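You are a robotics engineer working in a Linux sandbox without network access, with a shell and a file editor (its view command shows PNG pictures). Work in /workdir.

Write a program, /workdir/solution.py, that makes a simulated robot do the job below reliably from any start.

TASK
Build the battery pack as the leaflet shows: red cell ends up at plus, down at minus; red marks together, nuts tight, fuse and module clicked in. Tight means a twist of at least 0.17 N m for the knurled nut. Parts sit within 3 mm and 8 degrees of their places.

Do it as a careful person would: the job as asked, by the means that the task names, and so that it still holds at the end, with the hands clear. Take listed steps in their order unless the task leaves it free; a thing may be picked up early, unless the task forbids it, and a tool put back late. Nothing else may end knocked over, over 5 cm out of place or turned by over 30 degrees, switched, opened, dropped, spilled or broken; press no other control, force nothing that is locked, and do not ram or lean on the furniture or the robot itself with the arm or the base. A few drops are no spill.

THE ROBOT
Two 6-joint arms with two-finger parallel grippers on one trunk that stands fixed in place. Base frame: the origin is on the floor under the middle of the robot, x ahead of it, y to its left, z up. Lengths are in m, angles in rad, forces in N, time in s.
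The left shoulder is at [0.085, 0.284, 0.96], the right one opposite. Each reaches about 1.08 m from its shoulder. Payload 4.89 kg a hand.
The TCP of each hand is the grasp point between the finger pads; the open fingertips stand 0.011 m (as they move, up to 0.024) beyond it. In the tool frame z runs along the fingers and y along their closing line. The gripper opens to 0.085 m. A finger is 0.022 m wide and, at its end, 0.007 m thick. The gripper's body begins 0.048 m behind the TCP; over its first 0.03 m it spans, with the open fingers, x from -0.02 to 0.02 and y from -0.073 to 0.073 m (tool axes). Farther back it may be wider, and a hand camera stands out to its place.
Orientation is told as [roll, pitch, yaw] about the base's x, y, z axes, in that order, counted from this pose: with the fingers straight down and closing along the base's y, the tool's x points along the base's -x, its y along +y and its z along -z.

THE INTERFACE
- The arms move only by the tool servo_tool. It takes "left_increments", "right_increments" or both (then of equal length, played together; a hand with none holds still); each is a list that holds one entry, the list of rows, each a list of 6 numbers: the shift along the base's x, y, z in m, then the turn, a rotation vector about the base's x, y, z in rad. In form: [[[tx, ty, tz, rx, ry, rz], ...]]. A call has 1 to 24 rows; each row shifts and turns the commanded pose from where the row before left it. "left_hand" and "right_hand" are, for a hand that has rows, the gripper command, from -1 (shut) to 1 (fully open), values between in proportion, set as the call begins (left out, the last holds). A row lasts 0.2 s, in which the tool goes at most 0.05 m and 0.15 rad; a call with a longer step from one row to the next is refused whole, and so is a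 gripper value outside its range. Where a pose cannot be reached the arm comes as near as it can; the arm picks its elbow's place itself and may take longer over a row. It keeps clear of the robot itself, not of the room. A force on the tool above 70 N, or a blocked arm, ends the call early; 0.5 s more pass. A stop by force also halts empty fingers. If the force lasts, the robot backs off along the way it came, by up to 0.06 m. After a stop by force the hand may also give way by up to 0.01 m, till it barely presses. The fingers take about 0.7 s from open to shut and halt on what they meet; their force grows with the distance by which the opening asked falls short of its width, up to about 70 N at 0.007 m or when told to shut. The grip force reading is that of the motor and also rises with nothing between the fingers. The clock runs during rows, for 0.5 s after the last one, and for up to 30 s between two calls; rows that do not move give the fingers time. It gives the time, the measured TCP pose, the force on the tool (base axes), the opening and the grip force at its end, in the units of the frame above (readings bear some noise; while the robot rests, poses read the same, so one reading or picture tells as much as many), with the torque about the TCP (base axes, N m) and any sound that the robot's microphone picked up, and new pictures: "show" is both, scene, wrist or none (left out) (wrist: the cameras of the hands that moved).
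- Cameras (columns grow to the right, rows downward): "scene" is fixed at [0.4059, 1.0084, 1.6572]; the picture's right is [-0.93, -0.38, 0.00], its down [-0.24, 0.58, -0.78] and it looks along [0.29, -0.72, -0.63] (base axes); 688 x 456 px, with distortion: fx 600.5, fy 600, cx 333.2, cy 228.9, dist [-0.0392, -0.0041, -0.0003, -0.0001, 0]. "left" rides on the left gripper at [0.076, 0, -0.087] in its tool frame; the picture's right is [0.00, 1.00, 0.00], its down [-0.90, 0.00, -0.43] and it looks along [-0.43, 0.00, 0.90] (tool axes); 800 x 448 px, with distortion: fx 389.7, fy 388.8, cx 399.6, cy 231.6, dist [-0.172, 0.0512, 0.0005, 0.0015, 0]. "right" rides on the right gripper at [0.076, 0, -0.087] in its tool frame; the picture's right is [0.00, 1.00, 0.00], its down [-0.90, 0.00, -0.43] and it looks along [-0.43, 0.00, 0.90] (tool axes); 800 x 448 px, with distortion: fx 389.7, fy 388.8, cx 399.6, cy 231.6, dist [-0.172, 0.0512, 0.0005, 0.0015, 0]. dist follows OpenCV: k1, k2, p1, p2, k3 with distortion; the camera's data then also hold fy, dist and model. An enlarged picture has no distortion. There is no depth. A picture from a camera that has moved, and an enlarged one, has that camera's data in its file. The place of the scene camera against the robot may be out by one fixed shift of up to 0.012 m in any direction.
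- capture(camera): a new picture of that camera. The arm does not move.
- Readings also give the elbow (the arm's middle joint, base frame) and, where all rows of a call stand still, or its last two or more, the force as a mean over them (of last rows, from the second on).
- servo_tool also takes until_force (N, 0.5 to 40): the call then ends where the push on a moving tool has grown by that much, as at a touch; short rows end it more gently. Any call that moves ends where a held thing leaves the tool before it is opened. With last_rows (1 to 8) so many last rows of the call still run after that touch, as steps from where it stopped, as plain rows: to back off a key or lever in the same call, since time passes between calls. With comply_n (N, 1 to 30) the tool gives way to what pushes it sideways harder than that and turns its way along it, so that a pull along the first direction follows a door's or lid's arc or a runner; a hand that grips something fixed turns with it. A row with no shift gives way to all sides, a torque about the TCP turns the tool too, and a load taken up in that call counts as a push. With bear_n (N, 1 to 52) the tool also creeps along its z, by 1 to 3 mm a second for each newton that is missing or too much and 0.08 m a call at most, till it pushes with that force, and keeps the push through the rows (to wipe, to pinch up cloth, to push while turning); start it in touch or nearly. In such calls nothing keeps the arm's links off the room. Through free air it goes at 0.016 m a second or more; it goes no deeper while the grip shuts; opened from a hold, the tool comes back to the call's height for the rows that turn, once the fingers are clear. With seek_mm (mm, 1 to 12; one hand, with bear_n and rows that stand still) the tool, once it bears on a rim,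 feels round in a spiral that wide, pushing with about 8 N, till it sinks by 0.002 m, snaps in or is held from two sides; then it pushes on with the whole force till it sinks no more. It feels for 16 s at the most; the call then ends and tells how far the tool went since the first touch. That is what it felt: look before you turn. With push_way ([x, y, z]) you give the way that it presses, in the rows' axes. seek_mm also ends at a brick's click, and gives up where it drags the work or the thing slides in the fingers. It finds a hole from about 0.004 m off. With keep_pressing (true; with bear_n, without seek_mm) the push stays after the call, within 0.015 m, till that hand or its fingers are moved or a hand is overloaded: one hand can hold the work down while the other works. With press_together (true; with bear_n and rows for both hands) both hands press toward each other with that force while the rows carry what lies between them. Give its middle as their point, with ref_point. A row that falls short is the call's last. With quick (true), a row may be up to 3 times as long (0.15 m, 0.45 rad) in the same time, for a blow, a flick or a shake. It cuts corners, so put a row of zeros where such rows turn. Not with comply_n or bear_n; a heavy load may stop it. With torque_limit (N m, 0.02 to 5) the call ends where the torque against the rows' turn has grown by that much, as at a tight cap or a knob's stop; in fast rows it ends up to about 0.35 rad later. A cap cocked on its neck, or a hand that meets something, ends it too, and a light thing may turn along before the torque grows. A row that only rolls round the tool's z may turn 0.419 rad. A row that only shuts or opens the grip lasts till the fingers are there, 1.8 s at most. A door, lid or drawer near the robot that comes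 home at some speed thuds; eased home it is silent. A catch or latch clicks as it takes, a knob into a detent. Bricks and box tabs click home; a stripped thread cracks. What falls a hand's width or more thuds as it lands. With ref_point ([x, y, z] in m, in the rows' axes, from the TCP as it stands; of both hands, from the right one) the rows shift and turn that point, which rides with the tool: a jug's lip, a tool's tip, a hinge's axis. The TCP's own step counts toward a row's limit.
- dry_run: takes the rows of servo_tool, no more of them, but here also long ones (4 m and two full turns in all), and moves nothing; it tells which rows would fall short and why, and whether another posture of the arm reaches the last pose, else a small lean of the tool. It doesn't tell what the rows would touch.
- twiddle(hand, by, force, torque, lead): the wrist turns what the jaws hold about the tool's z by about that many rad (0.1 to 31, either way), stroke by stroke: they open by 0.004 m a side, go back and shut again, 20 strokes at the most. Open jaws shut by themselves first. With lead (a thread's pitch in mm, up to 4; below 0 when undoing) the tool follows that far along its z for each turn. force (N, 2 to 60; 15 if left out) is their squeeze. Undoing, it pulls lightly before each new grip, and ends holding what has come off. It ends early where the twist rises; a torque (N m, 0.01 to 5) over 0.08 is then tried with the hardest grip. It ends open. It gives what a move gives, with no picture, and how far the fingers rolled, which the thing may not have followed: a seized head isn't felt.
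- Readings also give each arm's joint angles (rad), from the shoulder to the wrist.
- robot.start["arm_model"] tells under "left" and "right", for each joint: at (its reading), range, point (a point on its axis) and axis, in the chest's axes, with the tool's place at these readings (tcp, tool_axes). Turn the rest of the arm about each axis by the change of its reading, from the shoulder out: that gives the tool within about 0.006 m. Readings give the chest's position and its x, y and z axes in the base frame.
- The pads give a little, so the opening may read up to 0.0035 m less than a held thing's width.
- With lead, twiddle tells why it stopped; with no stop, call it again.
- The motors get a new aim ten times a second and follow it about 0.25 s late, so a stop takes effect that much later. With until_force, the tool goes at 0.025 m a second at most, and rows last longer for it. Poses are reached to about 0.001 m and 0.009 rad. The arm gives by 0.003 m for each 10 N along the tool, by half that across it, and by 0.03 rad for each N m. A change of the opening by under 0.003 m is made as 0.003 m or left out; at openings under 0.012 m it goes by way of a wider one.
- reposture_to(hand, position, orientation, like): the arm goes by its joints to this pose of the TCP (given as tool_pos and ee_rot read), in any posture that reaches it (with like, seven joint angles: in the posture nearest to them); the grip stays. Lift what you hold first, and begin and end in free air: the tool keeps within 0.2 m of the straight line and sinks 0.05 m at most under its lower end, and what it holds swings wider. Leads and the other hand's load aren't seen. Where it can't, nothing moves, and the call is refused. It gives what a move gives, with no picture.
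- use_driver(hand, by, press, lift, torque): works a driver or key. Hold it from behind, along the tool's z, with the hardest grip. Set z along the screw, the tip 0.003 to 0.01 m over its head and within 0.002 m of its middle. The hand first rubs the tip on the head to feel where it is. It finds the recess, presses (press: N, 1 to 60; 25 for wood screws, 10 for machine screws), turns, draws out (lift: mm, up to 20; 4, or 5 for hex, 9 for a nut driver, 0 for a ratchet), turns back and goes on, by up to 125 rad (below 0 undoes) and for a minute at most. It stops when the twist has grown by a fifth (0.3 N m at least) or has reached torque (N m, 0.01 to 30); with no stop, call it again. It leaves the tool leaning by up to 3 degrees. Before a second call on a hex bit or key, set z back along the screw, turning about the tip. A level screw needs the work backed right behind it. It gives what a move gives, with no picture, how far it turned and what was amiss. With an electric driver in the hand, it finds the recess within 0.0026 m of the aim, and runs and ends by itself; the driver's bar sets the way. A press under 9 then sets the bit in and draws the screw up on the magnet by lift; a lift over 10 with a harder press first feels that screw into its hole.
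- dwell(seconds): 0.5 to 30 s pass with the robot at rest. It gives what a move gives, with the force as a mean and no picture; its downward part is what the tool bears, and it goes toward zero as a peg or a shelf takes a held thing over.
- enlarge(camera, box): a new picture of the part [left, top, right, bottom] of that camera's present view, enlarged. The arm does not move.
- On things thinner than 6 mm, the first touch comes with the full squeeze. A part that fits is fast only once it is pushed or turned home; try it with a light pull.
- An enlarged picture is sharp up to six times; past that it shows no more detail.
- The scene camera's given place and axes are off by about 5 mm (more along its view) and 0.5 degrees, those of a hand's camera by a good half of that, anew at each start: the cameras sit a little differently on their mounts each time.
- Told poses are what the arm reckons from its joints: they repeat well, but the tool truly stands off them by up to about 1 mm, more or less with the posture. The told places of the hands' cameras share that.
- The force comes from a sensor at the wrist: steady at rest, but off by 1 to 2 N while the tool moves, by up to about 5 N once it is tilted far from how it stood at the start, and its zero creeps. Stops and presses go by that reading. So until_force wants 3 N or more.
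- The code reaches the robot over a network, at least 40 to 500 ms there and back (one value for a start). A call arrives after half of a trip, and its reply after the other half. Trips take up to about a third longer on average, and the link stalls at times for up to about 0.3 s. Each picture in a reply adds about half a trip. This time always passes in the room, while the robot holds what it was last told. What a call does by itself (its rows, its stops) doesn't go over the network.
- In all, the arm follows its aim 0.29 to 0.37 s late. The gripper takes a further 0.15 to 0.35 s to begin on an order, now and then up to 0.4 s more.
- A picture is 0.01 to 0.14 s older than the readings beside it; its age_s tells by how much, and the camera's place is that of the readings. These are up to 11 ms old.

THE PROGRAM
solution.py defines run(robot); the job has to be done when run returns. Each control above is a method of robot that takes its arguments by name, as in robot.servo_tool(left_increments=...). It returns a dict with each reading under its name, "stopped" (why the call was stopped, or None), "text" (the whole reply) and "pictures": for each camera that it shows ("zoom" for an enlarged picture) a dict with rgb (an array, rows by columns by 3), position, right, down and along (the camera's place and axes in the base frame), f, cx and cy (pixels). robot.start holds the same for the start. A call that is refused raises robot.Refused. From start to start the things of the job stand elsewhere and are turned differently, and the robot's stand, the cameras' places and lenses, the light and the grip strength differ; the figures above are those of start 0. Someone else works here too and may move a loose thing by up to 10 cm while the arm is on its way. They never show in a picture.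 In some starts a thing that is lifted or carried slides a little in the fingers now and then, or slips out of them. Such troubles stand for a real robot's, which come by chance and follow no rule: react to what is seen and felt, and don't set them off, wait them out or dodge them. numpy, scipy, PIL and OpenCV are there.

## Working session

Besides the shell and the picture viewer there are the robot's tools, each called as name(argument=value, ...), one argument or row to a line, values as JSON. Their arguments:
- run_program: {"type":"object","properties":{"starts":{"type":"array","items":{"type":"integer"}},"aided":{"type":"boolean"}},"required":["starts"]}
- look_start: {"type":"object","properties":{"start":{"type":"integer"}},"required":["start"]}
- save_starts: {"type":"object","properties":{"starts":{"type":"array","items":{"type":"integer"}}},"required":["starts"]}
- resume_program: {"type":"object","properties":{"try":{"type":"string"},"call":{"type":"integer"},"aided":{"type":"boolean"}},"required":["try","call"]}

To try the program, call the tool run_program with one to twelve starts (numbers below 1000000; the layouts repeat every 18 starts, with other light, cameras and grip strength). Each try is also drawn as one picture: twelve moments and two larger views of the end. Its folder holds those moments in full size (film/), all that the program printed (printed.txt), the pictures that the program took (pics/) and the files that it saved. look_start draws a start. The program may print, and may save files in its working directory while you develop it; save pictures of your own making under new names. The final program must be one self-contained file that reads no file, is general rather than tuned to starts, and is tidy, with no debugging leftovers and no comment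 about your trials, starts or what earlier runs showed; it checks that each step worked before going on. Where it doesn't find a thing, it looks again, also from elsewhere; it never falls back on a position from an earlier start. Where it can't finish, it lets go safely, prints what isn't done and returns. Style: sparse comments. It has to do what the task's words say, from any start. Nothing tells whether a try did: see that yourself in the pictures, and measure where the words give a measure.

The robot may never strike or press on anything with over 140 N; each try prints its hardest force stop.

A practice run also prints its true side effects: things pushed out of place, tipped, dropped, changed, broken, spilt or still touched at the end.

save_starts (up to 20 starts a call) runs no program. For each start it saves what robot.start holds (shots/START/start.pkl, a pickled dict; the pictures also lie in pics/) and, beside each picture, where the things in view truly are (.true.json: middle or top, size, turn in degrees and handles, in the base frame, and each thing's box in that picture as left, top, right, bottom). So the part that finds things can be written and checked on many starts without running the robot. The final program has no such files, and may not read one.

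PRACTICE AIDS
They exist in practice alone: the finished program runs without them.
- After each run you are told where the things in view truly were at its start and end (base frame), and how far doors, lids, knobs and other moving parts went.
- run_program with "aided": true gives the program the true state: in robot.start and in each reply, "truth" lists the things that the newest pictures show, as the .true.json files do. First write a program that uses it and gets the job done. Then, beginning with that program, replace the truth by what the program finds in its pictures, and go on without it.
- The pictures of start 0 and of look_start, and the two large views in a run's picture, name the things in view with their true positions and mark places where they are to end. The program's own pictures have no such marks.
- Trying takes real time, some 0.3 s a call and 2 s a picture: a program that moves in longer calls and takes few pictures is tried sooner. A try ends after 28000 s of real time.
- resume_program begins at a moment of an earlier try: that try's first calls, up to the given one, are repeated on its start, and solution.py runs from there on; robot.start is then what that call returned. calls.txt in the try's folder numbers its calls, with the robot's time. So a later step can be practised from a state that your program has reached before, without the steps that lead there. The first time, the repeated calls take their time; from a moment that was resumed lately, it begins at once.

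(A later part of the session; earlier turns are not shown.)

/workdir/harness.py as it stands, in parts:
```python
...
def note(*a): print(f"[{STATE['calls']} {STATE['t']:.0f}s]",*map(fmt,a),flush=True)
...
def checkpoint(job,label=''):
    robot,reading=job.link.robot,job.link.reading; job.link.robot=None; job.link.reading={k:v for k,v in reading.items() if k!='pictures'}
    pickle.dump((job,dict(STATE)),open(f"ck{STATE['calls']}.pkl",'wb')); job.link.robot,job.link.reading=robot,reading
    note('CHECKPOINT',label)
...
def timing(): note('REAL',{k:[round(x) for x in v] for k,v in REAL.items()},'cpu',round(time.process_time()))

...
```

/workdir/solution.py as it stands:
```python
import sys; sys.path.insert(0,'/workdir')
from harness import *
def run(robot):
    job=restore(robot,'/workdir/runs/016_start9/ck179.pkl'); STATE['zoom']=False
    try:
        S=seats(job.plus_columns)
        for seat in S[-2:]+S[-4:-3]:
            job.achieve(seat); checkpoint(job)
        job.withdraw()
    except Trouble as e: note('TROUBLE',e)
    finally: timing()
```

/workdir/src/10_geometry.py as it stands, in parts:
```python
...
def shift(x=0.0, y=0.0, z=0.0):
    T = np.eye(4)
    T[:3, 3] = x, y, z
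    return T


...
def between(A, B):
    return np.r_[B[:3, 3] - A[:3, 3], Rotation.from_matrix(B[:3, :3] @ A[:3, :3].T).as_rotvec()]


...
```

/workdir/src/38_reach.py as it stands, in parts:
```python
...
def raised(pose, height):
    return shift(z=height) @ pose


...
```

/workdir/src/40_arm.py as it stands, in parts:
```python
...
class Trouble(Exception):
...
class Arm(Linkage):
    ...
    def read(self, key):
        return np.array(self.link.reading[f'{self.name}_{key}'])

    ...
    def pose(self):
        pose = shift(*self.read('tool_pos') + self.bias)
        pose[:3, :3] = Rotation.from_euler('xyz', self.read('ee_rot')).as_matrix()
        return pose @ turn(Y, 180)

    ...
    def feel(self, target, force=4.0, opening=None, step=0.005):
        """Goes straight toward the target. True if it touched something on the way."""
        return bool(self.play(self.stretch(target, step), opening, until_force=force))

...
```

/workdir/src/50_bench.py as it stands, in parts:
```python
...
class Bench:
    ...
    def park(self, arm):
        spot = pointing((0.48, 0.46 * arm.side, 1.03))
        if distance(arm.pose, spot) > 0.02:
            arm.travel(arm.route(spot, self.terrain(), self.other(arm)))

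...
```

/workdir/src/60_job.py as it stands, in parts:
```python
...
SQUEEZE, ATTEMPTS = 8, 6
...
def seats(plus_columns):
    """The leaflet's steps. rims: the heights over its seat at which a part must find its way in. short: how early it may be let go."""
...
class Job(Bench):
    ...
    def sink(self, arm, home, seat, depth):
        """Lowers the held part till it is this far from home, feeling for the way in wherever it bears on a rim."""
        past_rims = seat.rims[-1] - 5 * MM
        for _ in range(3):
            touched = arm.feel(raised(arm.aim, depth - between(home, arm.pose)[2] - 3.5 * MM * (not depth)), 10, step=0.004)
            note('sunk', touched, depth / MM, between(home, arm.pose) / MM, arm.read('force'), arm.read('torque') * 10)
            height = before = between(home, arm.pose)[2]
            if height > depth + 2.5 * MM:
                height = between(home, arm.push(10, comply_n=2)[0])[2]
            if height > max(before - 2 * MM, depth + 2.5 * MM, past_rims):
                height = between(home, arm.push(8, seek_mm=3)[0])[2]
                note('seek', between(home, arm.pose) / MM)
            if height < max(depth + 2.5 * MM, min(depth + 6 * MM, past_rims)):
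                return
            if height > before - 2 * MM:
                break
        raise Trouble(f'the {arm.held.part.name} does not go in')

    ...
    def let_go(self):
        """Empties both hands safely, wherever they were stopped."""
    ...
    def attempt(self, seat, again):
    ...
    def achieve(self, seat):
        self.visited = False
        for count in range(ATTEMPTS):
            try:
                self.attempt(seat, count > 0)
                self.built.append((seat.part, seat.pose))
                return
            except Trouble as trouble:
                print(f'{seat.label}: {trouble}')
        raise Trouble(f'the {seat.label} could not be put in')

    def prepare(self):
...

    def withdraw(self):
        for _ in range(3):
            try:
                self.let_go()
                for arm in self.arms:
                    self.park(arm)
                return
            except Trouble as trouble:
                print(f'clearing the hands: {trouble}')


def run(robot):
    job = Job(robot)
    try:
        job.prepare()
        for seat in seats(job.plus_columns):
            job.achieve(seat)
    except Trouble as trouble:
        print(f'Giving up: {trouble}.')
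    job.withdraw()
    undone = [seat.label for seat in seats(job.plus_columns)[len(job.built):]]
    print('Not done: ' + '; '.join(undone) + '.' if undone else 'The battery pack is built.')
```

```bash
cd /workdir; cat src/45_plan.py src/50_bench.py; cat harness.py dev.sh
```

```text
# ---------------------------------------------------------------- planning

Grab = namedtuple('Grab', 'cost arm hold twin opening short')
Meeting = namedtuple('Meeting', 'pose twin')
Leg = namedtuple('Leg', 'cost grabs goal')
HOVER, HEADROOM = 0.055, 0.014
HANDOVER_COST, RELAY_COST = 4.0, 8.0
PASSING_GAP = 8


def squared_up(part, pose):
    """For a round part, the like pose whose y axis is level."""
    if not part.round:
        return pose
    axis = pose[:3, 2]
    if abs(axis[2]) > 0.999:
        return frame(pose[:3, 3], X, Z * np.sign(axis[2]))
    return frame(pose[:3, 3], np.cross(np.cross(Z, axis), axis), axis)


class Planner:
    """Chooses hands and holds that take one kind of part from one pose to another."""

    def __init__(self, part, arms, pack, terrain):
        self.part, self.arms, self.pack, self.terrain = part, arms, pack, terrain
        self.meetings = {}

    def clearance(self, tool, hold, gaps, short):
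        """(cost, opening, height lost) of the best way to fit the fingers in here."""
        ways = []
        for rank, gap in enumerate(gaps):
            opening = min(round(hold.width + 2 * gap), OPEN)
            points = apply(tool, hand_cloud(opening, round(hold.width)))
            for margin, cost in ((ROOMY, 0), (TIGHT, 1.2)):
                lost = self.terrain.rise(points, margin) + 0.6 * MM
                if lost <= short:
                    ways.append((cost + 0.6 * rank + max(lost, 0) * 60, opening, max(lost, 0)))
            if ways and min(ways)[0] < 0.6:
                break
        return min(ways, default=None)

    def grabs(self, pose, holds=None, gaps=(7, 3.5), short=0.0):
        """The best way to apply each hold with each hand to the part at this pose."""
        found = {}
        twins = np.array(self.part.twins)
        lift = max(HOVER, self.terrain.rise(apply(pose, self.part.cloud), WIDE) + HEADROOM)
        for hold in holds or HOLDS[self.part]:
            tools = pose @ twins @ hold.pose
            downward = (tools[:, 2, 2] < -0.42) & (np.abs(tools[:, 2, 1]) < 0.3)
            if not downward.any():
                continue
            fits = functools.cache(lambda k: self.clearance(tools[k], hold, gaps, short))
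            for arm in self.arms:
                joints, strain = arm.solve(tools)
                costs = np.where(downward, np.maximum(strain, arm.solve(raised(tools, lift))[1]), np.inf)
                costs += (1 + tools[:, 2, 2]) + 4 * np.abs(tools[:, 2, 1]) + hold.cost / 2
                best = np.inf
                for k in np.argsort(costs):
                    if costs[k] >= best:
                        break
                    if fits(k) and costs[k] + fits(k)[0] < best and self.terrain.rise(skin(arm.chain(joints[k])[1]), WIDE) < -0.01:
                        clear = self.terrain.rise(apply(tools[k], hand_cloud(OPEN, round(hold.width))), WIDE) + HEADROOM
                        if clear < lift or np.isfinite(arm.solve(raised(tools[k], clear))[1]):
                            best = costs[k] + fits(k)[0]
                            found[arm, hold] = Grab(best, arm, hold, twins[k], *fits(k)[1:])
        return found

    def meeting(self, giver, taker):
        """Where the part is best passed between two grabs, the hands coming from above and from their own sides."""
        key = giver.arm, giver.hold, taker.hold
        if key not in self.meetings:
            self.meetings[key] = None
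            best = 0
            for twin in self.part.twins[::6 if self.part.round else 1]:
                tools = giver.hold.pose, twin @ taker.hold.pose
                room = hands_apart(tools, [round(grab.hold.width + 2 * PASSING_GAP) for grab in (giver, taker)])
                ways = tools[0][:3, 2], tools[1][:3, 2]
                if room <= best or not 80 < angle(*ways) < 140:
                    continue
                lie = frame(np.zeros(3), Y, -Z) @ inverse(frame(np.zeros(3), giver.arm.side * (ways[1] - ways[0]), ways[0] + ways[1]))
                for height, (x, y) in itertools.product((0.115, 0.15), ((-0.04, 0.1), (-0.09, 0.04), (-0.14, -0.05))):
                    pose = shift(*self.pack[:3, 3] + (x, y, height)) @ lie
                    if all(self.roomy(grab.arm, pose @ tool) for grab, tool in zip((giver, taker), tools)):
                        best, self.meetings[key] = room, Meeting(pose, twin)
                        break
        return self.meetings[key]

    def roomy(self, arm, tool):
        joints, strain = arm.solve(np.array([tool, tool @ shift(z=-0.08)]))
        points = np.vstack([apply(tool, hand_cloud(40, 40)), skin(arm.chain(joints[0])[1])])
        return strain.max() < 0.8 and self.terrain.rise(points, WIDE) < -HEADROOM

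    def link(self, start, end, goal):
        """The cheapest leg from the grabs at the start to those at the goal, by way of the other hand if need be."""
        legs = [Leg(start[key].cost + end[key].cost, (start[key], end[key]), goal) for key in start if key in end]
        passing = [Grab(0, arm, hold, np.eye(4), 0, 0) for arm in self.arms for hold in HOLDS[self.part] if hold.passing]
        for first, last in itertools.product(start.values(), end.values()) if passing else ():
            cost = first.cost + last.cost + HANDOVER_COST
            if first.arm is last.arm:
                legs += [Leg(cost + HANDOVER_COST / 2, (first, middle, last), goal) for middle in passing if middle.arm is not first.arm]
            elif first.hold.passing or last.hold.passing:
                legs.append(Leg(cost, (first, last), goal))
        for leg in sorted(legs, key=lambda leg: leg.cost):
            if all(a.arm is b.arm or self.meeting(a, b) for a, b in zip(leg.grabs, leg.grabs[1:])):
                return leg

    def free_poses(self, near):
        """Ways to set the part down on open stretches of the mat."""
        spots = apply(self.pack, np.array(grid_of(range(-150, 180, 10), range(-350, 351, 10), [MAT])) * MM)
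        flat = np.abs(self.terrain.maps[TIGHT] - spots[0, 2]) < 2 * MM
        room = cv2.distanceTransform(flat.astype(np.uint8), cv2.DIST_L2, 5)[tuple(((spots[:, :2] - self.terrain.corner) / MM).astype(int).T)] * MM
        room -= self.part.radius
        worth = np.where(room > 0.004, np.minimum(room, 0.03), -np.inf) - 0.03 * np.linalg.norm(spots - near, axis=1) - 0.1 * np.maximum(spots[:, 0] - 0.75, 0)
        for _ in range(5):
            spot = spots[worth.argmax()]
            if not np.isfinite(worth.max()):
                return
            worth[np.linalg.norm(spots - spot, axis=1) < 0.07] = -np.inf
            for lie in self.part.settings:
                for yaw in [0] if self.part.round and abs(lie[2, 2]) > 0.9 else range(0, 360, 30):
                    yield shift(*spot) @ turn(Z, yaw) @ lie

    def relay(self, start, end, near):
        """The first leg of the cheapest way that sets the part down once or twice."""
        stops = [(pose, grabs) for pose in self.free_poses(near) if (grabs := self.grabs(pose, gaps=(7,)))]
        into = [(leg, grabs) for pose, grabs in stops if (leg := self.link(start, grabs, pose))]
        onward = [(leg.cost, grabs) for _, grabs in stops if (leg := self.link(grabs, end, None))]
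        ways = [(first.cost + cost, first) for first, grabs in into for cost, others in onward if grabs is others]
        if not ways:
            ways = [(first.cost + grabs[key].cost + others[key].cost + cost + RELAY_COST, first)
                    for first, grabs in into for cost, others in onward for key in grabs if key in others]
        cost, first = min(ways, key=lambda way: way[0], default=(0, None))
        return first and first._replace(cost=cost + RELAY_COST)


def hands_apart(tools, openings):
    """The room between the bodies of two hands; none if their fingers meet."""
    clouds = [hand_cloud(opening, opening - 2 * PASSING_GAP)[::2] for opening in openings]
    room = np.inf
    for mine, theirs in ((0, 1), (1, 0)):
        gaps = cKDTree(apply(tools[theirs], clouds[theirs])).query(apply(tools[mine], clouds[mine]), distance_upper_bound=0.06)[0]
        room = min(room, gaps[clouds[mine][:, 2] < -0.048].min(), 0.06) * (gaps.min() > 0.003)
    return room


# ---------------------------------------------------------------- the bench: what lies where

PACK_GUESS = shift(0.82, 0, 0.778)
KIT = {PLATE: 1, SPACER: 1, GUARD: 2, CELL: 8, FUSE: 1, MODULE: 1, SLEEVE: 2, NUT: 2}
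AREA = np.array(BENCH[0]) * MM, np.array(BENCH[1]) * MM, 2 * MM
SURVEY_SHIFTS = (0, 0), (0.03, 0.06), (-0.03, -0.05)


class Thing:
    def __init__(self, part, pose):
        self.part, self.pose = part, squared_up(part, pose)


def levelled(pose):
    return frame(pose[:3, 3], pose[:3, 0], Z)


class Bench:
    def __init__(self, robot):
        self.link = Link(robot)
        self.arms = [Arm(self.link, name) for name in HANDS]
        self.pack, self.plus_columns = PACK_GUESS, ()
        self.loose, self.built, self.surveyed, self.sweeps = [], [], False, 0

    def fixed(self):
        return [(HOLDER.pieces, self.pack), (FITTINGS.pieces, self.pack)] + [(part.pieces, self.pack @ pose) for part, pose in self.built]

    def things(self, without=None):
        held = [without] + [arm.held for arm in self.arms]
        return self.fixed() + [(thing.part.pieces, thing.pose) for thing in self.loose if thing not in held]

    def terrain(self, without=None):
        return Terrain(self.pack, self.things(without) + [(UNSEEN, self.pack)] * (not self.surveyed))

    def other(self, arm):
        return self.arms[arm is self.arms[0]]

    def park(self, arm):
        spot = pointing((0.48, 0.46 * arm.side, 1.03))
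        if distance(arm.pose, spot) > 0.02:
            arm.travel(arm.route(spot, self.terrain(), self.other(arm)))

    def go(self, arm, target):
        other, terrain = self.other(arm), self.terrain()
        crowded = arm.side * (target[1, 3] - other.pose[1, 3]) < 0.22 or distance(arm.pose, other.pose) < 0.2
        poses = None if crowded else arm.route(target, terrain, other, 0.06)
        if poses is None:
            self.park(other)
            poses = arm.route(target, terrain, other)
        arm.travel(poses)

    def look_from(self, arm, position, yaw=0, lean=0):
        self.park(self.other(arm))
        self.go(arm, arm.within_reach(pointing(position, yaw, lean)))
        return arm.look()

    def find_holder(self):
        views = []
        for x, y in ((0.66, 0.05), (0.66, -0.2), (0.66, 0.3), (0.54, 0.05), (0.76, -0.1), (0.76, 0.2)):
            views.append(self.look_from(self.arms[y < 0], (x, y, 1.05)))
            found = recognise(HOLDER, Survey.over(views, self.pack, (-0.3, 0.3), (-0.5, 0.5), 2 * MM), 1)
            if found:
                self.pack = levelled(found[0][1])
                return
        raise Trouble('the holder was not found')

    def calibrate(self, arm):
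        """Learns from pictures of the holder how the hand's camera sits and where this arm reckons the holder."""
        side, middle = arm.side, self.pack[:3, 3]
        stands = [((-0.05, 0.08 * side, 0.145), 0, 0), ((0, 0, 0.125), 0, 0), ((0, 0.05 * side, 0.145), -90 * side, 0),
                  ((0, 0.02 * side, 0.125), -150 * side, 0), ((-0.08, 0.08 * side, 0.125), -45 * side, 30),
                  ((-0.06, 0.04 * side, 0.125), 150 * side, -35)]
        views = []
        for offset, yaw, lean in stands + [(np.add(offset, (-0.02, 0.01, 0.03)), yaw / 2, lean) for offset, yaw, lean in stands]:
            views.append(self.look_from(arm, middle + offset, yaw, lean))
            if len(views) % len(stands) == 0:
                correction, pose, quality = calibrate(views, self.pack, arm.opening * MM)
                note('calibrated', arm.name, between(np.eye(4), correction) / MM, between(self.pack, pose) / MM, quality)
                if quality > 0.5:
                    break
        else:
            raise Trouble(f'the {arm.name} camera does not make out the holder')
        arm.correction = correction
        if arm is self.arms[0]:
            self.pack = levelled(pose)
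            self.plus_columns = plus_marks(self.pack, views)
        arm.bias = self.pack[:3, 3] - pose[:3, 3]
        arm.aim = shift(*arm.bias) @ arm.aim

    def close_ups(self, point, radius, count, without=None):
        """Enlarged pictures of a spot, from different sides."""
        terrain, others = self.terrain(), nearby(self.things(without), point)
        near = point + radius * np.array(grid_of((-0.5, 0.5), (-0.5, 0.5), (-0.2, 0.3)))
        stands = []
        for arm, yaw, lean in itertools.product(self.arms, range(-180, 180, 30), (0, -25, 15)):
            tool = pointing(point, yaw, lean)
            camera = tool @ arm.mount
            tool = shift(*point - camera[:3, 3] - 0.21 * camera[:3, 2]) @ tool
            tool = raised(tool, max(terrain.rise(apply(tool, hand_cloud(OPEN, OPEN)), WIDE) + HEADROOM, 0))
            eye = (tool @ arm.mount)[:3, 3]
            unseen = np.any([hidden(pieces, apply(inverse(pose), eye), apply(inverse(pose), near)) for pieces, pose in others], 0).mean()
            away = distance(arm.pose, tool) + np.linalg.norm(between(arm.pose, tool)[3:]) / 6
            stands.append([arm.solve(tool)[1] + 6 * unseen + away + abs(lean) / 50, arm, tool, unit(eye - point)])
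        views = []
        for _ in range(count):
            cost, arm, tool, way = min(stands, key=lambda stand: stand[0])
            if not np.isfinite(cost):
                break
            self.go(arm, tool)
            views.append(arm.look_at(point + radius * BALL))
            for stand in stands:
                stand[0] += max(40 - angle(way, stand[3]), 0) / 8 + 2 * (stand[1] is not arm)
        return views

    def missing(self, part):
        return KIT[part] - sum(built is part for built, _ in self.built) - sum(thing.part is part for thing in self.loose)

    def find_coloured(self, views):
        survey = Survey.over(views, self.pack, *AREA)
        for part in KIT:
            if part.probes and self.missing(part):
                self.loose += [Thing(part, pose) for _, pose in recognise(part, survey, self.missing(part), self.things())]

    def find_plain(self, views):
        """Finds the sleeves and nuts; a closer look settles those that are doubtful or do not lie flat."""
        def open_spot(ground):
            return (any(self.missing(part) for part in PLAIN)
                    and all(np.linalg.norm((thing.pose[:3, 3] - ground)[:2]) > 0.014 for thing in self.loose))

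        doubtful = []
        for _, ground in Survey.over(views, self.pack, *AREA, self.things()).oddities(10):
            if open_spot(ground):
                others = nearby(self.things(), ground)
                quality, part, pose = identify(ground, best_views(views, ground + 0.01 * Z, 3, others), others)
                note('spot', part.name, round(quality, 2), show(pose))
                if quality > 0.56 and abs(pose[2, 2]) > 0.99 and self.missing(part):
                    self.loose.append(Thing(part, pose))
                elif quality > 0.3:
                    doubtful.append((quality, ground))
        for _, ground in sorted(doubtful, key=lambda entry: -entry[0])[:5]:
            if open_spot(ground):
                quality, part, pose = identify(ground, self.close_ups(ground + 0.008 * Z, 0.03, 2), nearby(self.things(), ground))
                note('close', part.name, round(quality, 2), show(pose))
                if quality > 0.55 and self.missing(part):
                    self.loose.append(Thing(part, pose))

    def survey(self, known=()):
        """Looks over the whole bench and finds the loose parts anew; from other stands too while any is missing."""
        self.surveyed, views = False, []
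        for _ in range(2):
            dx, dy = SURVEY_SHIFTS[self.sweeps % len(SURVEY_SHIFTS)]
            self.sweeps += 1
            for k, y in enumerate((0.4, 0.22, 0.04, -0.14, -0.32)):
                for x in (-0.02, -0.13)[::(-1) ** k]:
                    views.append(self.look_from(self.arms[y < 0], self.pack[:3, 3] + (x + dx, y + dy, 0.22)))
            self.loose = list(known)
            self.find_coloured(views)
            self.find_plain(views)
            note('survey', [(thing.part.name, show(thing.pose)) for thing in self.loose])
            if not any(self.missing(part) for part in KIT):
                break
        self.surveyed = True

    def confirm(self, thing, view):
        """Measures a thing again. False if it is no longer there."""
        worth, pose = search(thing.part, thing.pose, [view], [0], nearby(self.things(thing), thing.pose[:3, 3]))
        note('confirm', thing.part.name, round(worth, 2), between(thing.pose, pose) / MM)
        if worth > 0.45:
            thing.pose = pose
        return worth > 0.45
"""dev only: loads src, gives note/show, checkpoints"""
import glob, pickle, copyreg, time, sys, os, traceback
import numpy as np
for f in sorted(glob.glob('/workdir/src/[0-9]*.py')): exec(compile(open(f).read(), f, 'exec'))
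np.set_printoptions(precision=1,suppress=True,linewidth=250)
Piece.slack=.0005
STATE={'calls':0,'t':0,'pics':0}
def fmt(x):
    if isinstance(x,(float,np.floating)): return f'{x:.2f}'
    if isinstance(x,(list,tuple)): return '('+' '.join(map(fmt,x))+')'
    return str(x)
def note(*a): print(f"[{STATE['calls']} {STATE['t']:.0f}s]",*map(fmt,a),flush=True)
def show(p): return '%.4f,%.4f,%.4f/%.0f/%.0f'%(*p[:3,3],angle(p[:3,2],Z),heading(p[:3,2] if abs(p[2,2])<.95 else p[:3,0]))
PARTS={p.name:p for p in KIT}
def part_named(n): return PARTS[n]
copyreg.pickle(Part,lambda p:(part_named,(p.name,)))
_call=Link.call
def call(self,control,**kw):
    r=_call(self,control,**kw); STATE['calls']+=1; STATE['t']=r.get('t',STATE['t'])
    extra={k:v for k,v in r.items() if 'sound' in k or 'hear' in k}
    if extra and any(extra.values()): note('SOUND',extra)
    elif any(w in r.get('text','') for w in ('click','thud','crack','sound')): note('TEXT',odd_text(r))
    return r
Link.call=call
def checkpoint(job,label=''):
    robot,reading=job.link.robot,job.link.reading; job.link.robot=None; job.link.reading={k:v for k,v in reading.items() if k!='pictures'}
    pickle.dump((job,dict(STATE)),open(f"ck{STATE['calls']}.pkl",'wb')); job.link.robot,job.link.reading=robot,reading
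    note('CHECKPOINT',label)
def restore(robot,path):
    job,st=pickle.load(open(path,'rb')); STATE.update(st); job.link.robot=robot
    if robot:
        job.link.reading.update(robot.start)
        for arm in job.arms: arm.aim=arm.pose
    return job

def _view_state(v): return {k:x for k,x in v.__dict__.items() if k not in('smooth','maps')}
def _view_set(v,d): v.__dict__.update(d); v.smooth=cv2.GaussianBlur(v.rgb.astype(np.float32),(0,0),0.8); v.maps={}
View.__getstate__=_view_state; View.__setstate__=_view_set
_fit=fit
def fit(pieces,guess,views,spread,*a,**k):
    r=_fit(pieces,guess,views,spread,*a,**k)
    caller=sys._getframe(1)
    if caller.f_code.co_name=='track': caller=sys._getframe(2)
    if STATE.get('record') and '/src/3' not in caller.f_code.co_filename:
        os.makedirs('fits',exist_ok=True); name=next((p.name for p in [*KIT,HOLDER] if p.pieces is pieces),'other')
        n=len(glob.glob(f"fits/{STATE['calls']:04d}_*"))
        pickle.dump((name,pieces,guess,views,spread,a,k,r),open(f"fits/{STATE['calls']:04d}_{n}_{caller.f_code.co_name}_{name}.pkl",'wb'))
    return r
REAL={}
_call2=Link.call
def call2(self,control,**kw):
    t=time.time(); t0=STATE['t']; r=_call2(self,control,**kw); e=REAL.setdefault(control,[0,0,0]); e[0]+=1; e[1]+=time.time()-t; e[2]+=STATE['t']-t0; return r
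Link.call=call2
def timing(): note('REAL',{k:[round(x) for x in v] for k,v in REAL.items()},'cpu',round(time.process_time()))

def odd_text(reply): return ' | '.join(l for l in reply['text'].splitlines() if l and not l.startswith(('left_','right_','chest','t:','stopped')))[:500]
_regard=Job.regard
def regard(self,arm,view,others=()):
    try: _regard(self,arm,view,others)
    finally:
        if STATE.get('zoom') and arm.held.part not in (CELL,PLATE):
            pose=arm.pose@arm.grasp; v=arm.look_at(apply(pose,arm.held.part.cloud)); os.makedirs('fits',exist_ok=True)
            pickle.dump((arm.held.part.name,arm.held.part.pieces,pose,[v],(1.5,.5,1.5,1,2,1),(1.5*MM,arm.pose[:3,:3]),{},(pose,0)),open(f"fits/{STATE['calls']:04d}_z_{arm.held.part.name}.pkl",'wb'))
Job.regard=regard
#!/bin/bash
# dev.sh CKPATH UPTO : solution.py that goes on from a checkpoint
cat > /workdir/solution.py <<F
import sys; sys.path.insert(0,'/workdir')
from harness import *
def run(robot):
    job=restore(robot,'/workdir/runs/$1')
    try:
        for seat in seats(job.plus_columns)[len(job.built):$2]:
            job.achieve(seat); checkpoint(job)
    except Trouble as e: note('TROUBLE',e)
    finally: timing()
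F
cd /workdir && python3 -c "import harness"
```

```bash
cd /workdir; python3 - <<'E'
import re
p='src/60_job.py'; s=open(p).read()
s=s.replace("""            touched = arm.feel(raised(arm.aim, depth - between(home, arm.pose)[2] - 3.5 * MM * (not depth)), 10, step=0.004)
            note('sunk', touched, depth""","""            arm.feel(raised(arm.aim, depth - between(home, arm.pose)[2] - 3.5 * MM * (not depth)), 10, step=0.004)
            note('sunk', depth""")
s=s.replace("""        self.visited = False
        for count in range(ATTEMPTS):
            try:
                self.attempt(seat, count > 0)
                self.built.append((seat.part, seat.pose))
                return
            except Trouble as trouble:
                print(f'{seat.label}: {trouble}')
        raise Trouble(f'the {seat.label} could not be put in')
""","""        self.visited = False
        persist(f'putting in the {seat.label}', ATTEMPTS, lambda again: self.attempt(seat, again))
        self.built.append((seat.part, seat.pose))
""")
s=s.replace("""    def withdraw(self):
        for _ in range(3):
            try:
                self.let_go()
                for arm in self.arms:
                    self.park(arm)
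                return
            except Trouble as trouble:
                print(f'clearing the hands: {trouble}')


def run(robot):
    job = Job(robot)
    try:
        job.prepare()
        for seat in seats(job.plus_columns):
            job.achieve(seat)
    except Trouble as trouble:
        print(f'Giving up: {trouble}.')
    job.withdraw()
""","""    def withdraw(self):
        self.let_go()
        for arm in self.arms:
            self.park(arm)


def persist(label, attempts, step):
    for count in range(attempts):
        try:
            return step(count > 0)
        except Trouble as trouble:
            print(f'While {label}: {trouble}.')
    raise Trouble(f'Gave up {label}.')


def run(robot):
    job = Job(robot)
    try:
        try:
            persist('finding the holder', 3, lambda again: job.prepare())
            for seat in seats(job.plus_columns):
                job.achieve(seat)
        finally:
            persist('clearing the hands', 3, lambda again: job.withdraw())
    except Trouble as trouble:
        print(trouble)
""")
open(p,'w').write(s)
p='src/50_bench.py'; s=open(p).read()
s=s.replace("""        arm.bias = self.pack[:3, 3] - pose[:3, 3]
        arm.aim = shift(*arm.bias) @ arm.aim
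""","""        offset = self.pack[:3, 3] - pose[:3, 3]
        arm.bias, arm.aim = arm.bias + offset, shift(*offset) @ arm.aim
""")
open(p,'w').write(s)
E
cat > build.py <<'E'
"""src/*.py -> final.py (notes stripped); with argument 'go' also -> solution.py"""
import ast, glob, sys, shutil, builtins
text=''.join(open(f).read() for f in sorted(glob.glob('/workdir/src/[0-9]*.py')))
drop=set()
for n in ast.walk(ast.parse(text)):
    if isinstance(n,ast.Expr) and isinstance(n.value,ast.Call) and getattr(n.value.func,'id','')=='note':
        drop|=set(range(n.lineno,n.end_lineno+1))
text=''.join(l for i,l in enumerate(text.splitlines(True),1) if i not in drop)
tree=ast.parse(text)
open('/workdir/final.py','w').write(text)
loads={n.id for n in ast.walk(tree) if isinstance(n,ast.Name) and isinstance(n.ctx,ast.Load)}|{n.attr for n in ast.walk(tree) if isinstance(n,ast.Attribute) and isinstance(n.ctx,ast.Load)}
stores={n.id for n in ast.walk(tree) if isinstance(n,ast.Name) and isinstance(n.ctx,ast.Store)}|{n.name for n in ast.walk(tree) if isinstance(n,(ast.FunctionDef,ast.ClassDef,ast.ExceptHandler)) and n.name}|{a.arg for n in ast.walk(tree) if isinstance(n,ast.arguments) for a in n.args+n.kwonlyargs+[x for x in (n.vararg,n.kwarg) if x]}|{(a.asname or a.name) for n in ast.walk(tree) if isinstance(n,(ast.Import,ast.ImportFrom)) for a in n.names}
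names={n.id for n in ast.walk(tree) if isinstance(n,ast.Name) and isinstance(n.ctx,ast.Load)}
print('undefined:',names-stores-set(dir(builtins)))
print('never used:',stores-loads-{'_','run','__init__','again'})
for f in ast.walk(tree):
    if isinstance(f,ast.FunctionDef):
        l={n.id for n in ast.walk(f) if isinstance(n,ast.Name) and isinstance(n.ctx,ast.Load)}
        s={n.id for n in ast.walk(f) if isinstance(n,ast.Name) and isinstance(n.ctx,ast.Store)}|{a.arg for a in f.args.args}
        if s-l-{'_','self'}: print('unused in',f.name,s-l-{'_','self'})
print(len(text.splitlines()),'lines; longest',max(map(len,text.splitlines())))
if sys.argv[1:]==['go']: shutil.copy('/workdir/final.py','/workdir/solution.py')
E
cat > full.sh <<'E'
#!/bin/bash
# solution.py = the real run() with notes and checkpoints
cat > /workdir/solution.py <<F
import sys; sys.path.insert(0,'/workdir')
import harness
def run(robot):
    harness.whole(robot)
F
cd /workdir && python3 -c "import harness"
E
chmod +x full.sh
cat >> harness.py <<'E'

def whole(robot):
    achieve,prepare=Job.achieve,Job.prepare
    def a(job,seat): achieve(job,seat); checkpoint(job,seat.label)
    def p(job): prepare(job); checkpoint(job,'prepared')
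    Job.achieve,Job.prepare=a,p
    try: run(robot)
    finally: timing()
_persist=persist
def persist(label,attempts,step):
    def s(again):
        try: return step(again)
        except Trouble as e: note('TROUBLE',label,e); raise
    return _persist(label,attempts,s)
E
grep -n "STATE\[" harness.py | head; python3 build.py; ./full.sh; cat solution.py; ls runs | tail -3; du -sh runs; df -h /workdir | tail -1
```

```text
12:def note(*a): print(f"[{STATE['calls']} {STATE['t']:.0f}s]",*map(fmt,a),flush=True)
19:    r=_call(self,control,**kw); STATE['calls']+=1; STATE['t']=r.get('t',STATE['t'])
27:    pickle.dump((job,dict(STATE)),open(f"ck{STATE['calls']}.pkl",'wb')); job.link.robot,job.link.reading=robot,reading
46:        n=len(glob.glob(f"fits/{STATE['calls']:04d}_*"))
47:        pickle.dump((name,pieces,guess,views,spread,a,k,r),open(f"fits/{STATE['calls']:04d}_{n}_{caller.f_code.co_name}_{name}.pkl",'wb'))
52:    t=time.time(); t0=STATE['t']; r=_call2(self,control,**kw); e=REAL.setdefault(control,[0,0,0]); e[0]+=1; e[1]+=time.time()-t; e[2]+=STATE['t']-t0; return r
63:            pickle.dump((arm.held.part.name,arm.held.part.pieces,pose,[v],(1.5,.5,1.5,1,2,1),(1.5*MM,arm.pose[:3,:3]),{},(pose,0)),open(f"fits/{STATE['calls']:04d}_z_{arm.held.part.name}.pkl",'wb'))
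undefined: set()
never used: {'row', 'heading'}
unused in proposals {'row'}
1815 lines; longest 159
import sys; sys.path.insert(0,'/workdir')
import harness
def run(robot):
    harness.whole(robot)
017_start9
018_start9
019_start9
1.8G	runs
/dev/vda        252G  3.6G   78G   5% /
```

```bash
cd /workdir; sed -i "s/    harness.whole(robot)/    harness.STATE['record']=True\n    harness.whole(robot)/" full.sh; ./full.sh; cat solution.py
```

```text
import sys; sys.path.insert(0,'/workdir')
import harness
def run(robot):
    harness.STATE['record']=True
    harness.whole(robot)
```

run_program(
  starts=[4],
)

```text
start 4: the program ran to its end; ended at 1188 s after 568 calls; force stops 0; side effects: none; picture: runs/020_start4/film.png
truly, at the start (base frame, m): battery cell middle [0.679, 0.288, 0.785], turned -31.0 degrees; battery cell middle [0.607, 0.26, 0.785], turned -117.0 degrees; battery cell middle [0.65, 0.23, 0.785], turned -65.0 degrees; battery cell middle [0.688, 0.075, 0.785], turned 123.0 degrees; battery cell middle [0.743, 0.345, 0.785], turned 109.0 degrees; battery cell middle [0.71, 0.285, 0.785], turned -65.0 degrees; battery cell middle [0.71, 0.23, 0.785], turned -115.0 degrees; battery cell middle [0.71, 0.175, 0.785], turned -90.0 degrees; nylon sleeve middle [0.676, 0.341, 0.763], turned 47.0 degrees; side guard middle [0.861, -0.145, 0.788], turned -90.0 degrees; nylon sleeve middle [0.619, 0.045, 0.763], turned 128.0 degrees; side guard middle [0.861, -0.275, 0.788], turned -90.0 degrees; cell spacer middle [0.785, -0.21, 0.768], turned -90.0 degrees; contact plate middle [0.668, -0.21, 0.768], turned -90.0 degrees; knurled nut middle [0.612, 0.393, 0.756], turned 150.0 degrees; knurled nut middle [0.664, 0.15,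 0.756], turned 83.0 degrees
truly, at the end (base frame, m): battery cell middle [0.802, -0.018, 0.789], turned -92.0 degrees; battery cell middle [0.758, -0.018, 0.789], turned -145.0 degrees; nylon sleeve middle [0.78, -0.047, 0.791], turned -73.0 degrees; side guard middle [0.74, 0.02, 0.789], turned 90.0 degrees; cell spacer middle [0.78, 0.021, 0.814], turned -90.0 degrees; contact plate middle [0.78, 0.02, 0.834], turned -90.0 degrees; knurled nut middle [0.78, 0.089, 0.835], turned 135.0 degrees; knurled nut middle [0.78, -0.047, 0.835], turned 45.0 degrees; blade fuse middle [0.78, 0.041, 0.848], turned 92.0 degrees; balance module middle [0.78, 0.001, 0.854], turned 91.0 degrees
0.00) (left 30 35 1.60)) False
[519 1089s] confirm fuse 0.74 [ 0.7  0.5  0.  -1.   4.  -1.8]
[522 1096s] closed 29.30 42.2 [ 1.  -0.6  0.4]
[526 1104s]   steady 0.78 [ 0.1  0.8  0.1 -0.6 -0.6  0.7] slid 0.64 [-5.2  0.4  9.   0.2 -0.3 -0.1]
[526 1104s] pack 0.96 [ 0.5 -0.2  0.1  0.1 -0.  -0.9]
[530 1110s]   steady 0.75 [-0.4 -0.   0.  -0.3 -1.9  0.2] slid 0.82 [  0.6  -0.   -1.5  -0.  -36.9   0.2]
[530 1110s] pack 0.95 [ 0.5 -0.3  0.2  0.  -0.  -1.3]
[532 1114s] aligned [-0.5  0.5 -0.1  5.4  6.  -5.5]
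[533 1116s] sunk 7.50 [ 0.4 -0.5  9.1 -5.3 -8.   5.5] [ 0.8 -0.1  3.8] [1.  0.9 0.1]
[534 1119s]   bear 50 [ -1.    0.7  -8.2  -4.6 -42.1  -3.2] [-2.   1.3 48.3] None 
[535 1122s]   bear 4 [ 0.7 -0.1  0.8  0.3 33.  11.5] [ 2.4 -1.9  3.1] None 
[535 1122s] plugged [ -0.6   0.2   0.9 -10.1 -50.1   2.2] None
[538 1125s] pack 0.94 [ 0.7 -0.2  0.1  0.  -0.  -0.6]
[538 1125s] seated 0.72 0.41 [-0.  -0.1  1.9  1.7 -0.2  0.2]
[541 1132s] press touch [-0.1 -0.4  2.7  4.  -3.   2. ] [0.2 0.2 1.6]
[542 1135s] SOUND {'heard': 'snap'}
[542 1135s]   bear 50 [ 0.1 -0.2 -2.7 -6.  -2.  -0. ] [-2.1  1.2 48.7] snap 
[543 1138s]   bear 4 [-1.   0.7  0.4  5.  21.  -0. ] [0.  0.1 3.3] None 
[543 1138s] pressed [-0.  -0.6  0.  -2.  -5.   2. ]
[544 1140s] CHECKPOINT fuse
[544 1140s] plan module 0.6172,-0.0846,0.7552/90/-30 1.40 ((right 30 48 0.00) (right 30 40 4.90)) False
[547 1147s] confirm module 0.90 [-0.3  0.2 -0.  -2.2 -4.2  1.8]
[550 1154s] closed 34.10 42.3 [0.3 1.9 0.9]
[553 1160s]   steady 0.74 [ 0.7 -0.7 -0.3 -0.2 -0.  -0. ] slid 0.43 [ -3.3  -0.4   7.8  -0.  -77.7   0.1]
[553 1160s] pack 0.97 [-0.2 -0.6 -0.1  0.1 -0.  -1. ]
[557 1166s]   steady 0.81 [-0.4  0.3 -0.1 -0.2  1.1  0. ] slid 0.55 [  -4.2    0.4    4.2   -0.3 -314.1    0.2]
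[557 1166s] pack 0.95 [-0.1 -0.4 -0.1  0.1 -0.  -1.5]
[559 1170s] aligned [ 0.7  0.7 -0.2 -1.1  0.3 -1.7]
[560 1171s] sunk 7.50 [-0.8 -0.6  9.6  1.1 -2.3  1.7] [-0.5 -1.   1.9] [ 0.  -2.   1.1]
[561 1174s] SOUND {'heard': 'snap'}
[561 1174s]   bear 50 [ -0.4   0.9 -14.8  15.8 -82.1  -2.8] [-3.4 -2.8 49.1] snap 
[562 1177s]   bear 4 [ 1.3 -0.2  0.8 -2.4 44.  11.3] [1.3 0.3 4.1] None 
[562 1177s] plugged [ -1.2   0.3  -5.2  16.8 -84.4  -1.1] snap
[565 1181s] pack 0.94 [ 0.  -0.8 -0.1  0.1 -0.  -1.1]
[565 1181s] seated 0.95 0.75 [ 0.   0.1  0.2 -6.6 -0.4 -0. ]
[565 1181s] CHECKPOINT module
The battery pack is built.
[568 1188s] REAL {'servo_tool': [437, 1341, 1130], 'capture': [125, 95, 0], 'enlarge': [4, 3, 0], 'twiddle': [2, 193, 58]} cpu 105
```

run_program(
  starts=[16],
)

```text
start 16: the program ran to its end; ended at 1380 s after 624 calls; force stops 0; side effects: none; picture: runs/021_start16/film.png
truly, at the start (base frame, m): battery cell middle [0.76, 0.494, 0.75], turned 1.0 degrees; battery cell middle [0.764, 0.365, 0.785], turned -144.0 degrees; battery cell middle [0.709, 0.344, 0.785], turned 93.0 degrees; battery cell middle [0.75, 0.225, 0.785], turned -115.0 degrees; battery cell middle [0.81, 0.421, 0.785], turned -145.0 degrees; battery cell middle [0.84, 0.371, 0.785], turned -56.0 degrees; battery cell middle [0.81, 0.28, 0.785], turned -115.0 degrees; battery cell middle [0.833, 0.207, 0.785], turned -85.0 degrees; nylon sleeve middle [0.711, 0.139, 0.763], turned -60.0 degrees; side guard middle [0.961, -0.095, 0.788], turned -90.0 degrees; nylon sleeve middle [0.749, 0.075, 0.763], turned 41.0 degrees; side guard middle [0.961, -0.225, 0.788], turned -90.0 degrees; cell spacer middle [0.885, -0.16, 0.768], turned -90.0 degrees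; contact plate middle [0.768, -0.16, 0.768], turned -90.0 degrees; knurled nut middle [0.714, 0.098, 0.756], turned 110.0 degrees; knurled nut middle [0.895, 0.459, 0.751], turned 47.0 degrees
truly, at the end (base frame, m): nylon sleeve middle [0.88, 0.002, 0.791], turned 58.0 degrees; side guard middle [0.839, 0.07, 0.789], turned -90.0 degrees; cell spacer middle [0.88, 0.07, 0.814], turned -90.0 degrees; contact plate middle [0.879, 0.07, 0.834], turned -90.0 degrees; knurled nut middle [0.88, 0.139, 0.835], turned 52.0 degrees; knurled nut middle [0.879, 0.003, 0.835], turned -151.0 degrees; blade fuse middle [0.882, 0.362, 0.756], turned 138.0 degrees; balance module middle [0.874, -0.272, 0.756], turned -159.0 degrees
0.9]
[490 1113s]   steady 0.87 [-0.4 -0.  -0.  -0.1 -1.2 -0.1] slid 0.92 [-0.1 -0.  -0.1  0.1 32.6 -0. ]
[490 1113s] pack 0.95 [-0.6  0.6  0.1 -0.   0.  -1.8]
[492 1117s] aligned [ 0.2  0.1 -0.  -4.9  3.7  7.9]
[493 1118s] sunk 5.30 [-0.2  0.2  5.6  4.9 -3.7 -5.9] [ 0.2 -0.4  1.6] [0.7 0.1 0.2]
[496 1126s] stroke [ 0.7 -1.4  1.5] [ 0.1 -0.9  1.4] [160.   0.  30.] 22.90 31.0 None
[499 1139s] stroke [-0.4 -1.1 -1.5] [-0.8 -3.1  0.9] [110.  50.  20.] 22.40 18.6 None
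[502 1149s] stroke [ 0.6 -1.1  1.9] [ 0.1 -4.9  1.2] [-30. -70.  30.] 22.40 16.6 None
[505 1161s] stroke [ 0.1 -0.9 -0.7] [ 0.3 -7.1  0. ] [-40. -50.  30.] 22.40 17.6 None
[508 1173s] stroke [ 0.  -0.8 -0. ] [ 1.3 -2.8  1. ] [-120.   30.   20.] 22.40 17.8 None
[511 1207s] twiddle [ 0.5 -1.   1.1] 34.10 the twist at the wrist rose to the torque asked for fingers rolled: 6.667 | strokes: 4
[513 1209s] pack 0.93 [-0.2 -0.3  0.2  0.1 -0.  -1.4]
[513 1209s] seated 0.48 0.48 [ 0.  -0.  -0.7  0.1 -0.2 -0. ]
[513 1209s] CHECKPOINT nut at y -68
[513 1209s] TROUBLE putting in the fuse no fuse can be brought to its place
While putting in the fuse: no fuse can be brought to its place.
[535 1239s] survey ((fuse 0.8793,0.3610,0.7557/90/49) (module 0.8774,-0.2805,0.7554/90/112))
[535 1239s] TROUBLE putting in the fuse no fuse can be brought to its place
While putting in the fuse: no fuse can be brought to its place.
[557 1273s] survey ((fuse 0.8784,0.3605,0.7585/90/48) (module 0.8770,-0.2805,0.7554/90/111))
[557 1273s] TROUBLE putting in the fuse no fuse can be brought to its place
While putting in the fuse: no fuse can be brought to its place.
[579 1306s] survey ((fuse 0.8789,0.3608,0.7561/90/49) (module 0.8771,-0.2804,0.7554/90/111))
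[579 1306s] TROUBLE putting in the fuse no fuse can be brought to its place
While putting in the fuse: no fuse can be brought to its place.
[601 1339s] survey ((fuse 0.8796,0.3607,0.7555/90/49) (module 0.8775,-0.2805,0.7550/90/112))
[601 1339s] TROUBLE putting in the fuse no fuse can be brought to its place
While putting in the fuse: no fuse can be brought to its place.
[623 1374s] survey ((fuse 0.8785,0.3606,0.7585/90/48) (module 0.8770,-0.2804,0.7556/90/111))
[623 1374s] TROUBLE putting in the fuse no fuse can be brought to its place
While putting in the fuse: no fuse can be brought to its place.
Gave up putting in the fuse.
Not done: fuse; module.
[624 1380s] REAL {'servo_tool': [456, 1308, 1321], 'capture': [160, 143, 0], 'enlarge': [6, 5, 0], 'twiddle': [2, 161, 59]} cpu 139
```

```bash
cd /workdir; ls -la --time-style=full-iso runs | tail -3
```

```text
drwxr-xr-x  5 agent agent 4096 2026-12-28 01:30:07.521281663 +0000 019_start9
drwxr-xr-x  5 agent agent 4096 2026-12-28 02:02:00.429195756 +0000 020_start4
drwxr-xr-x  5 agent agent 4096 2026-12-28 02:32:21.481113975 +0000 021_start16
```

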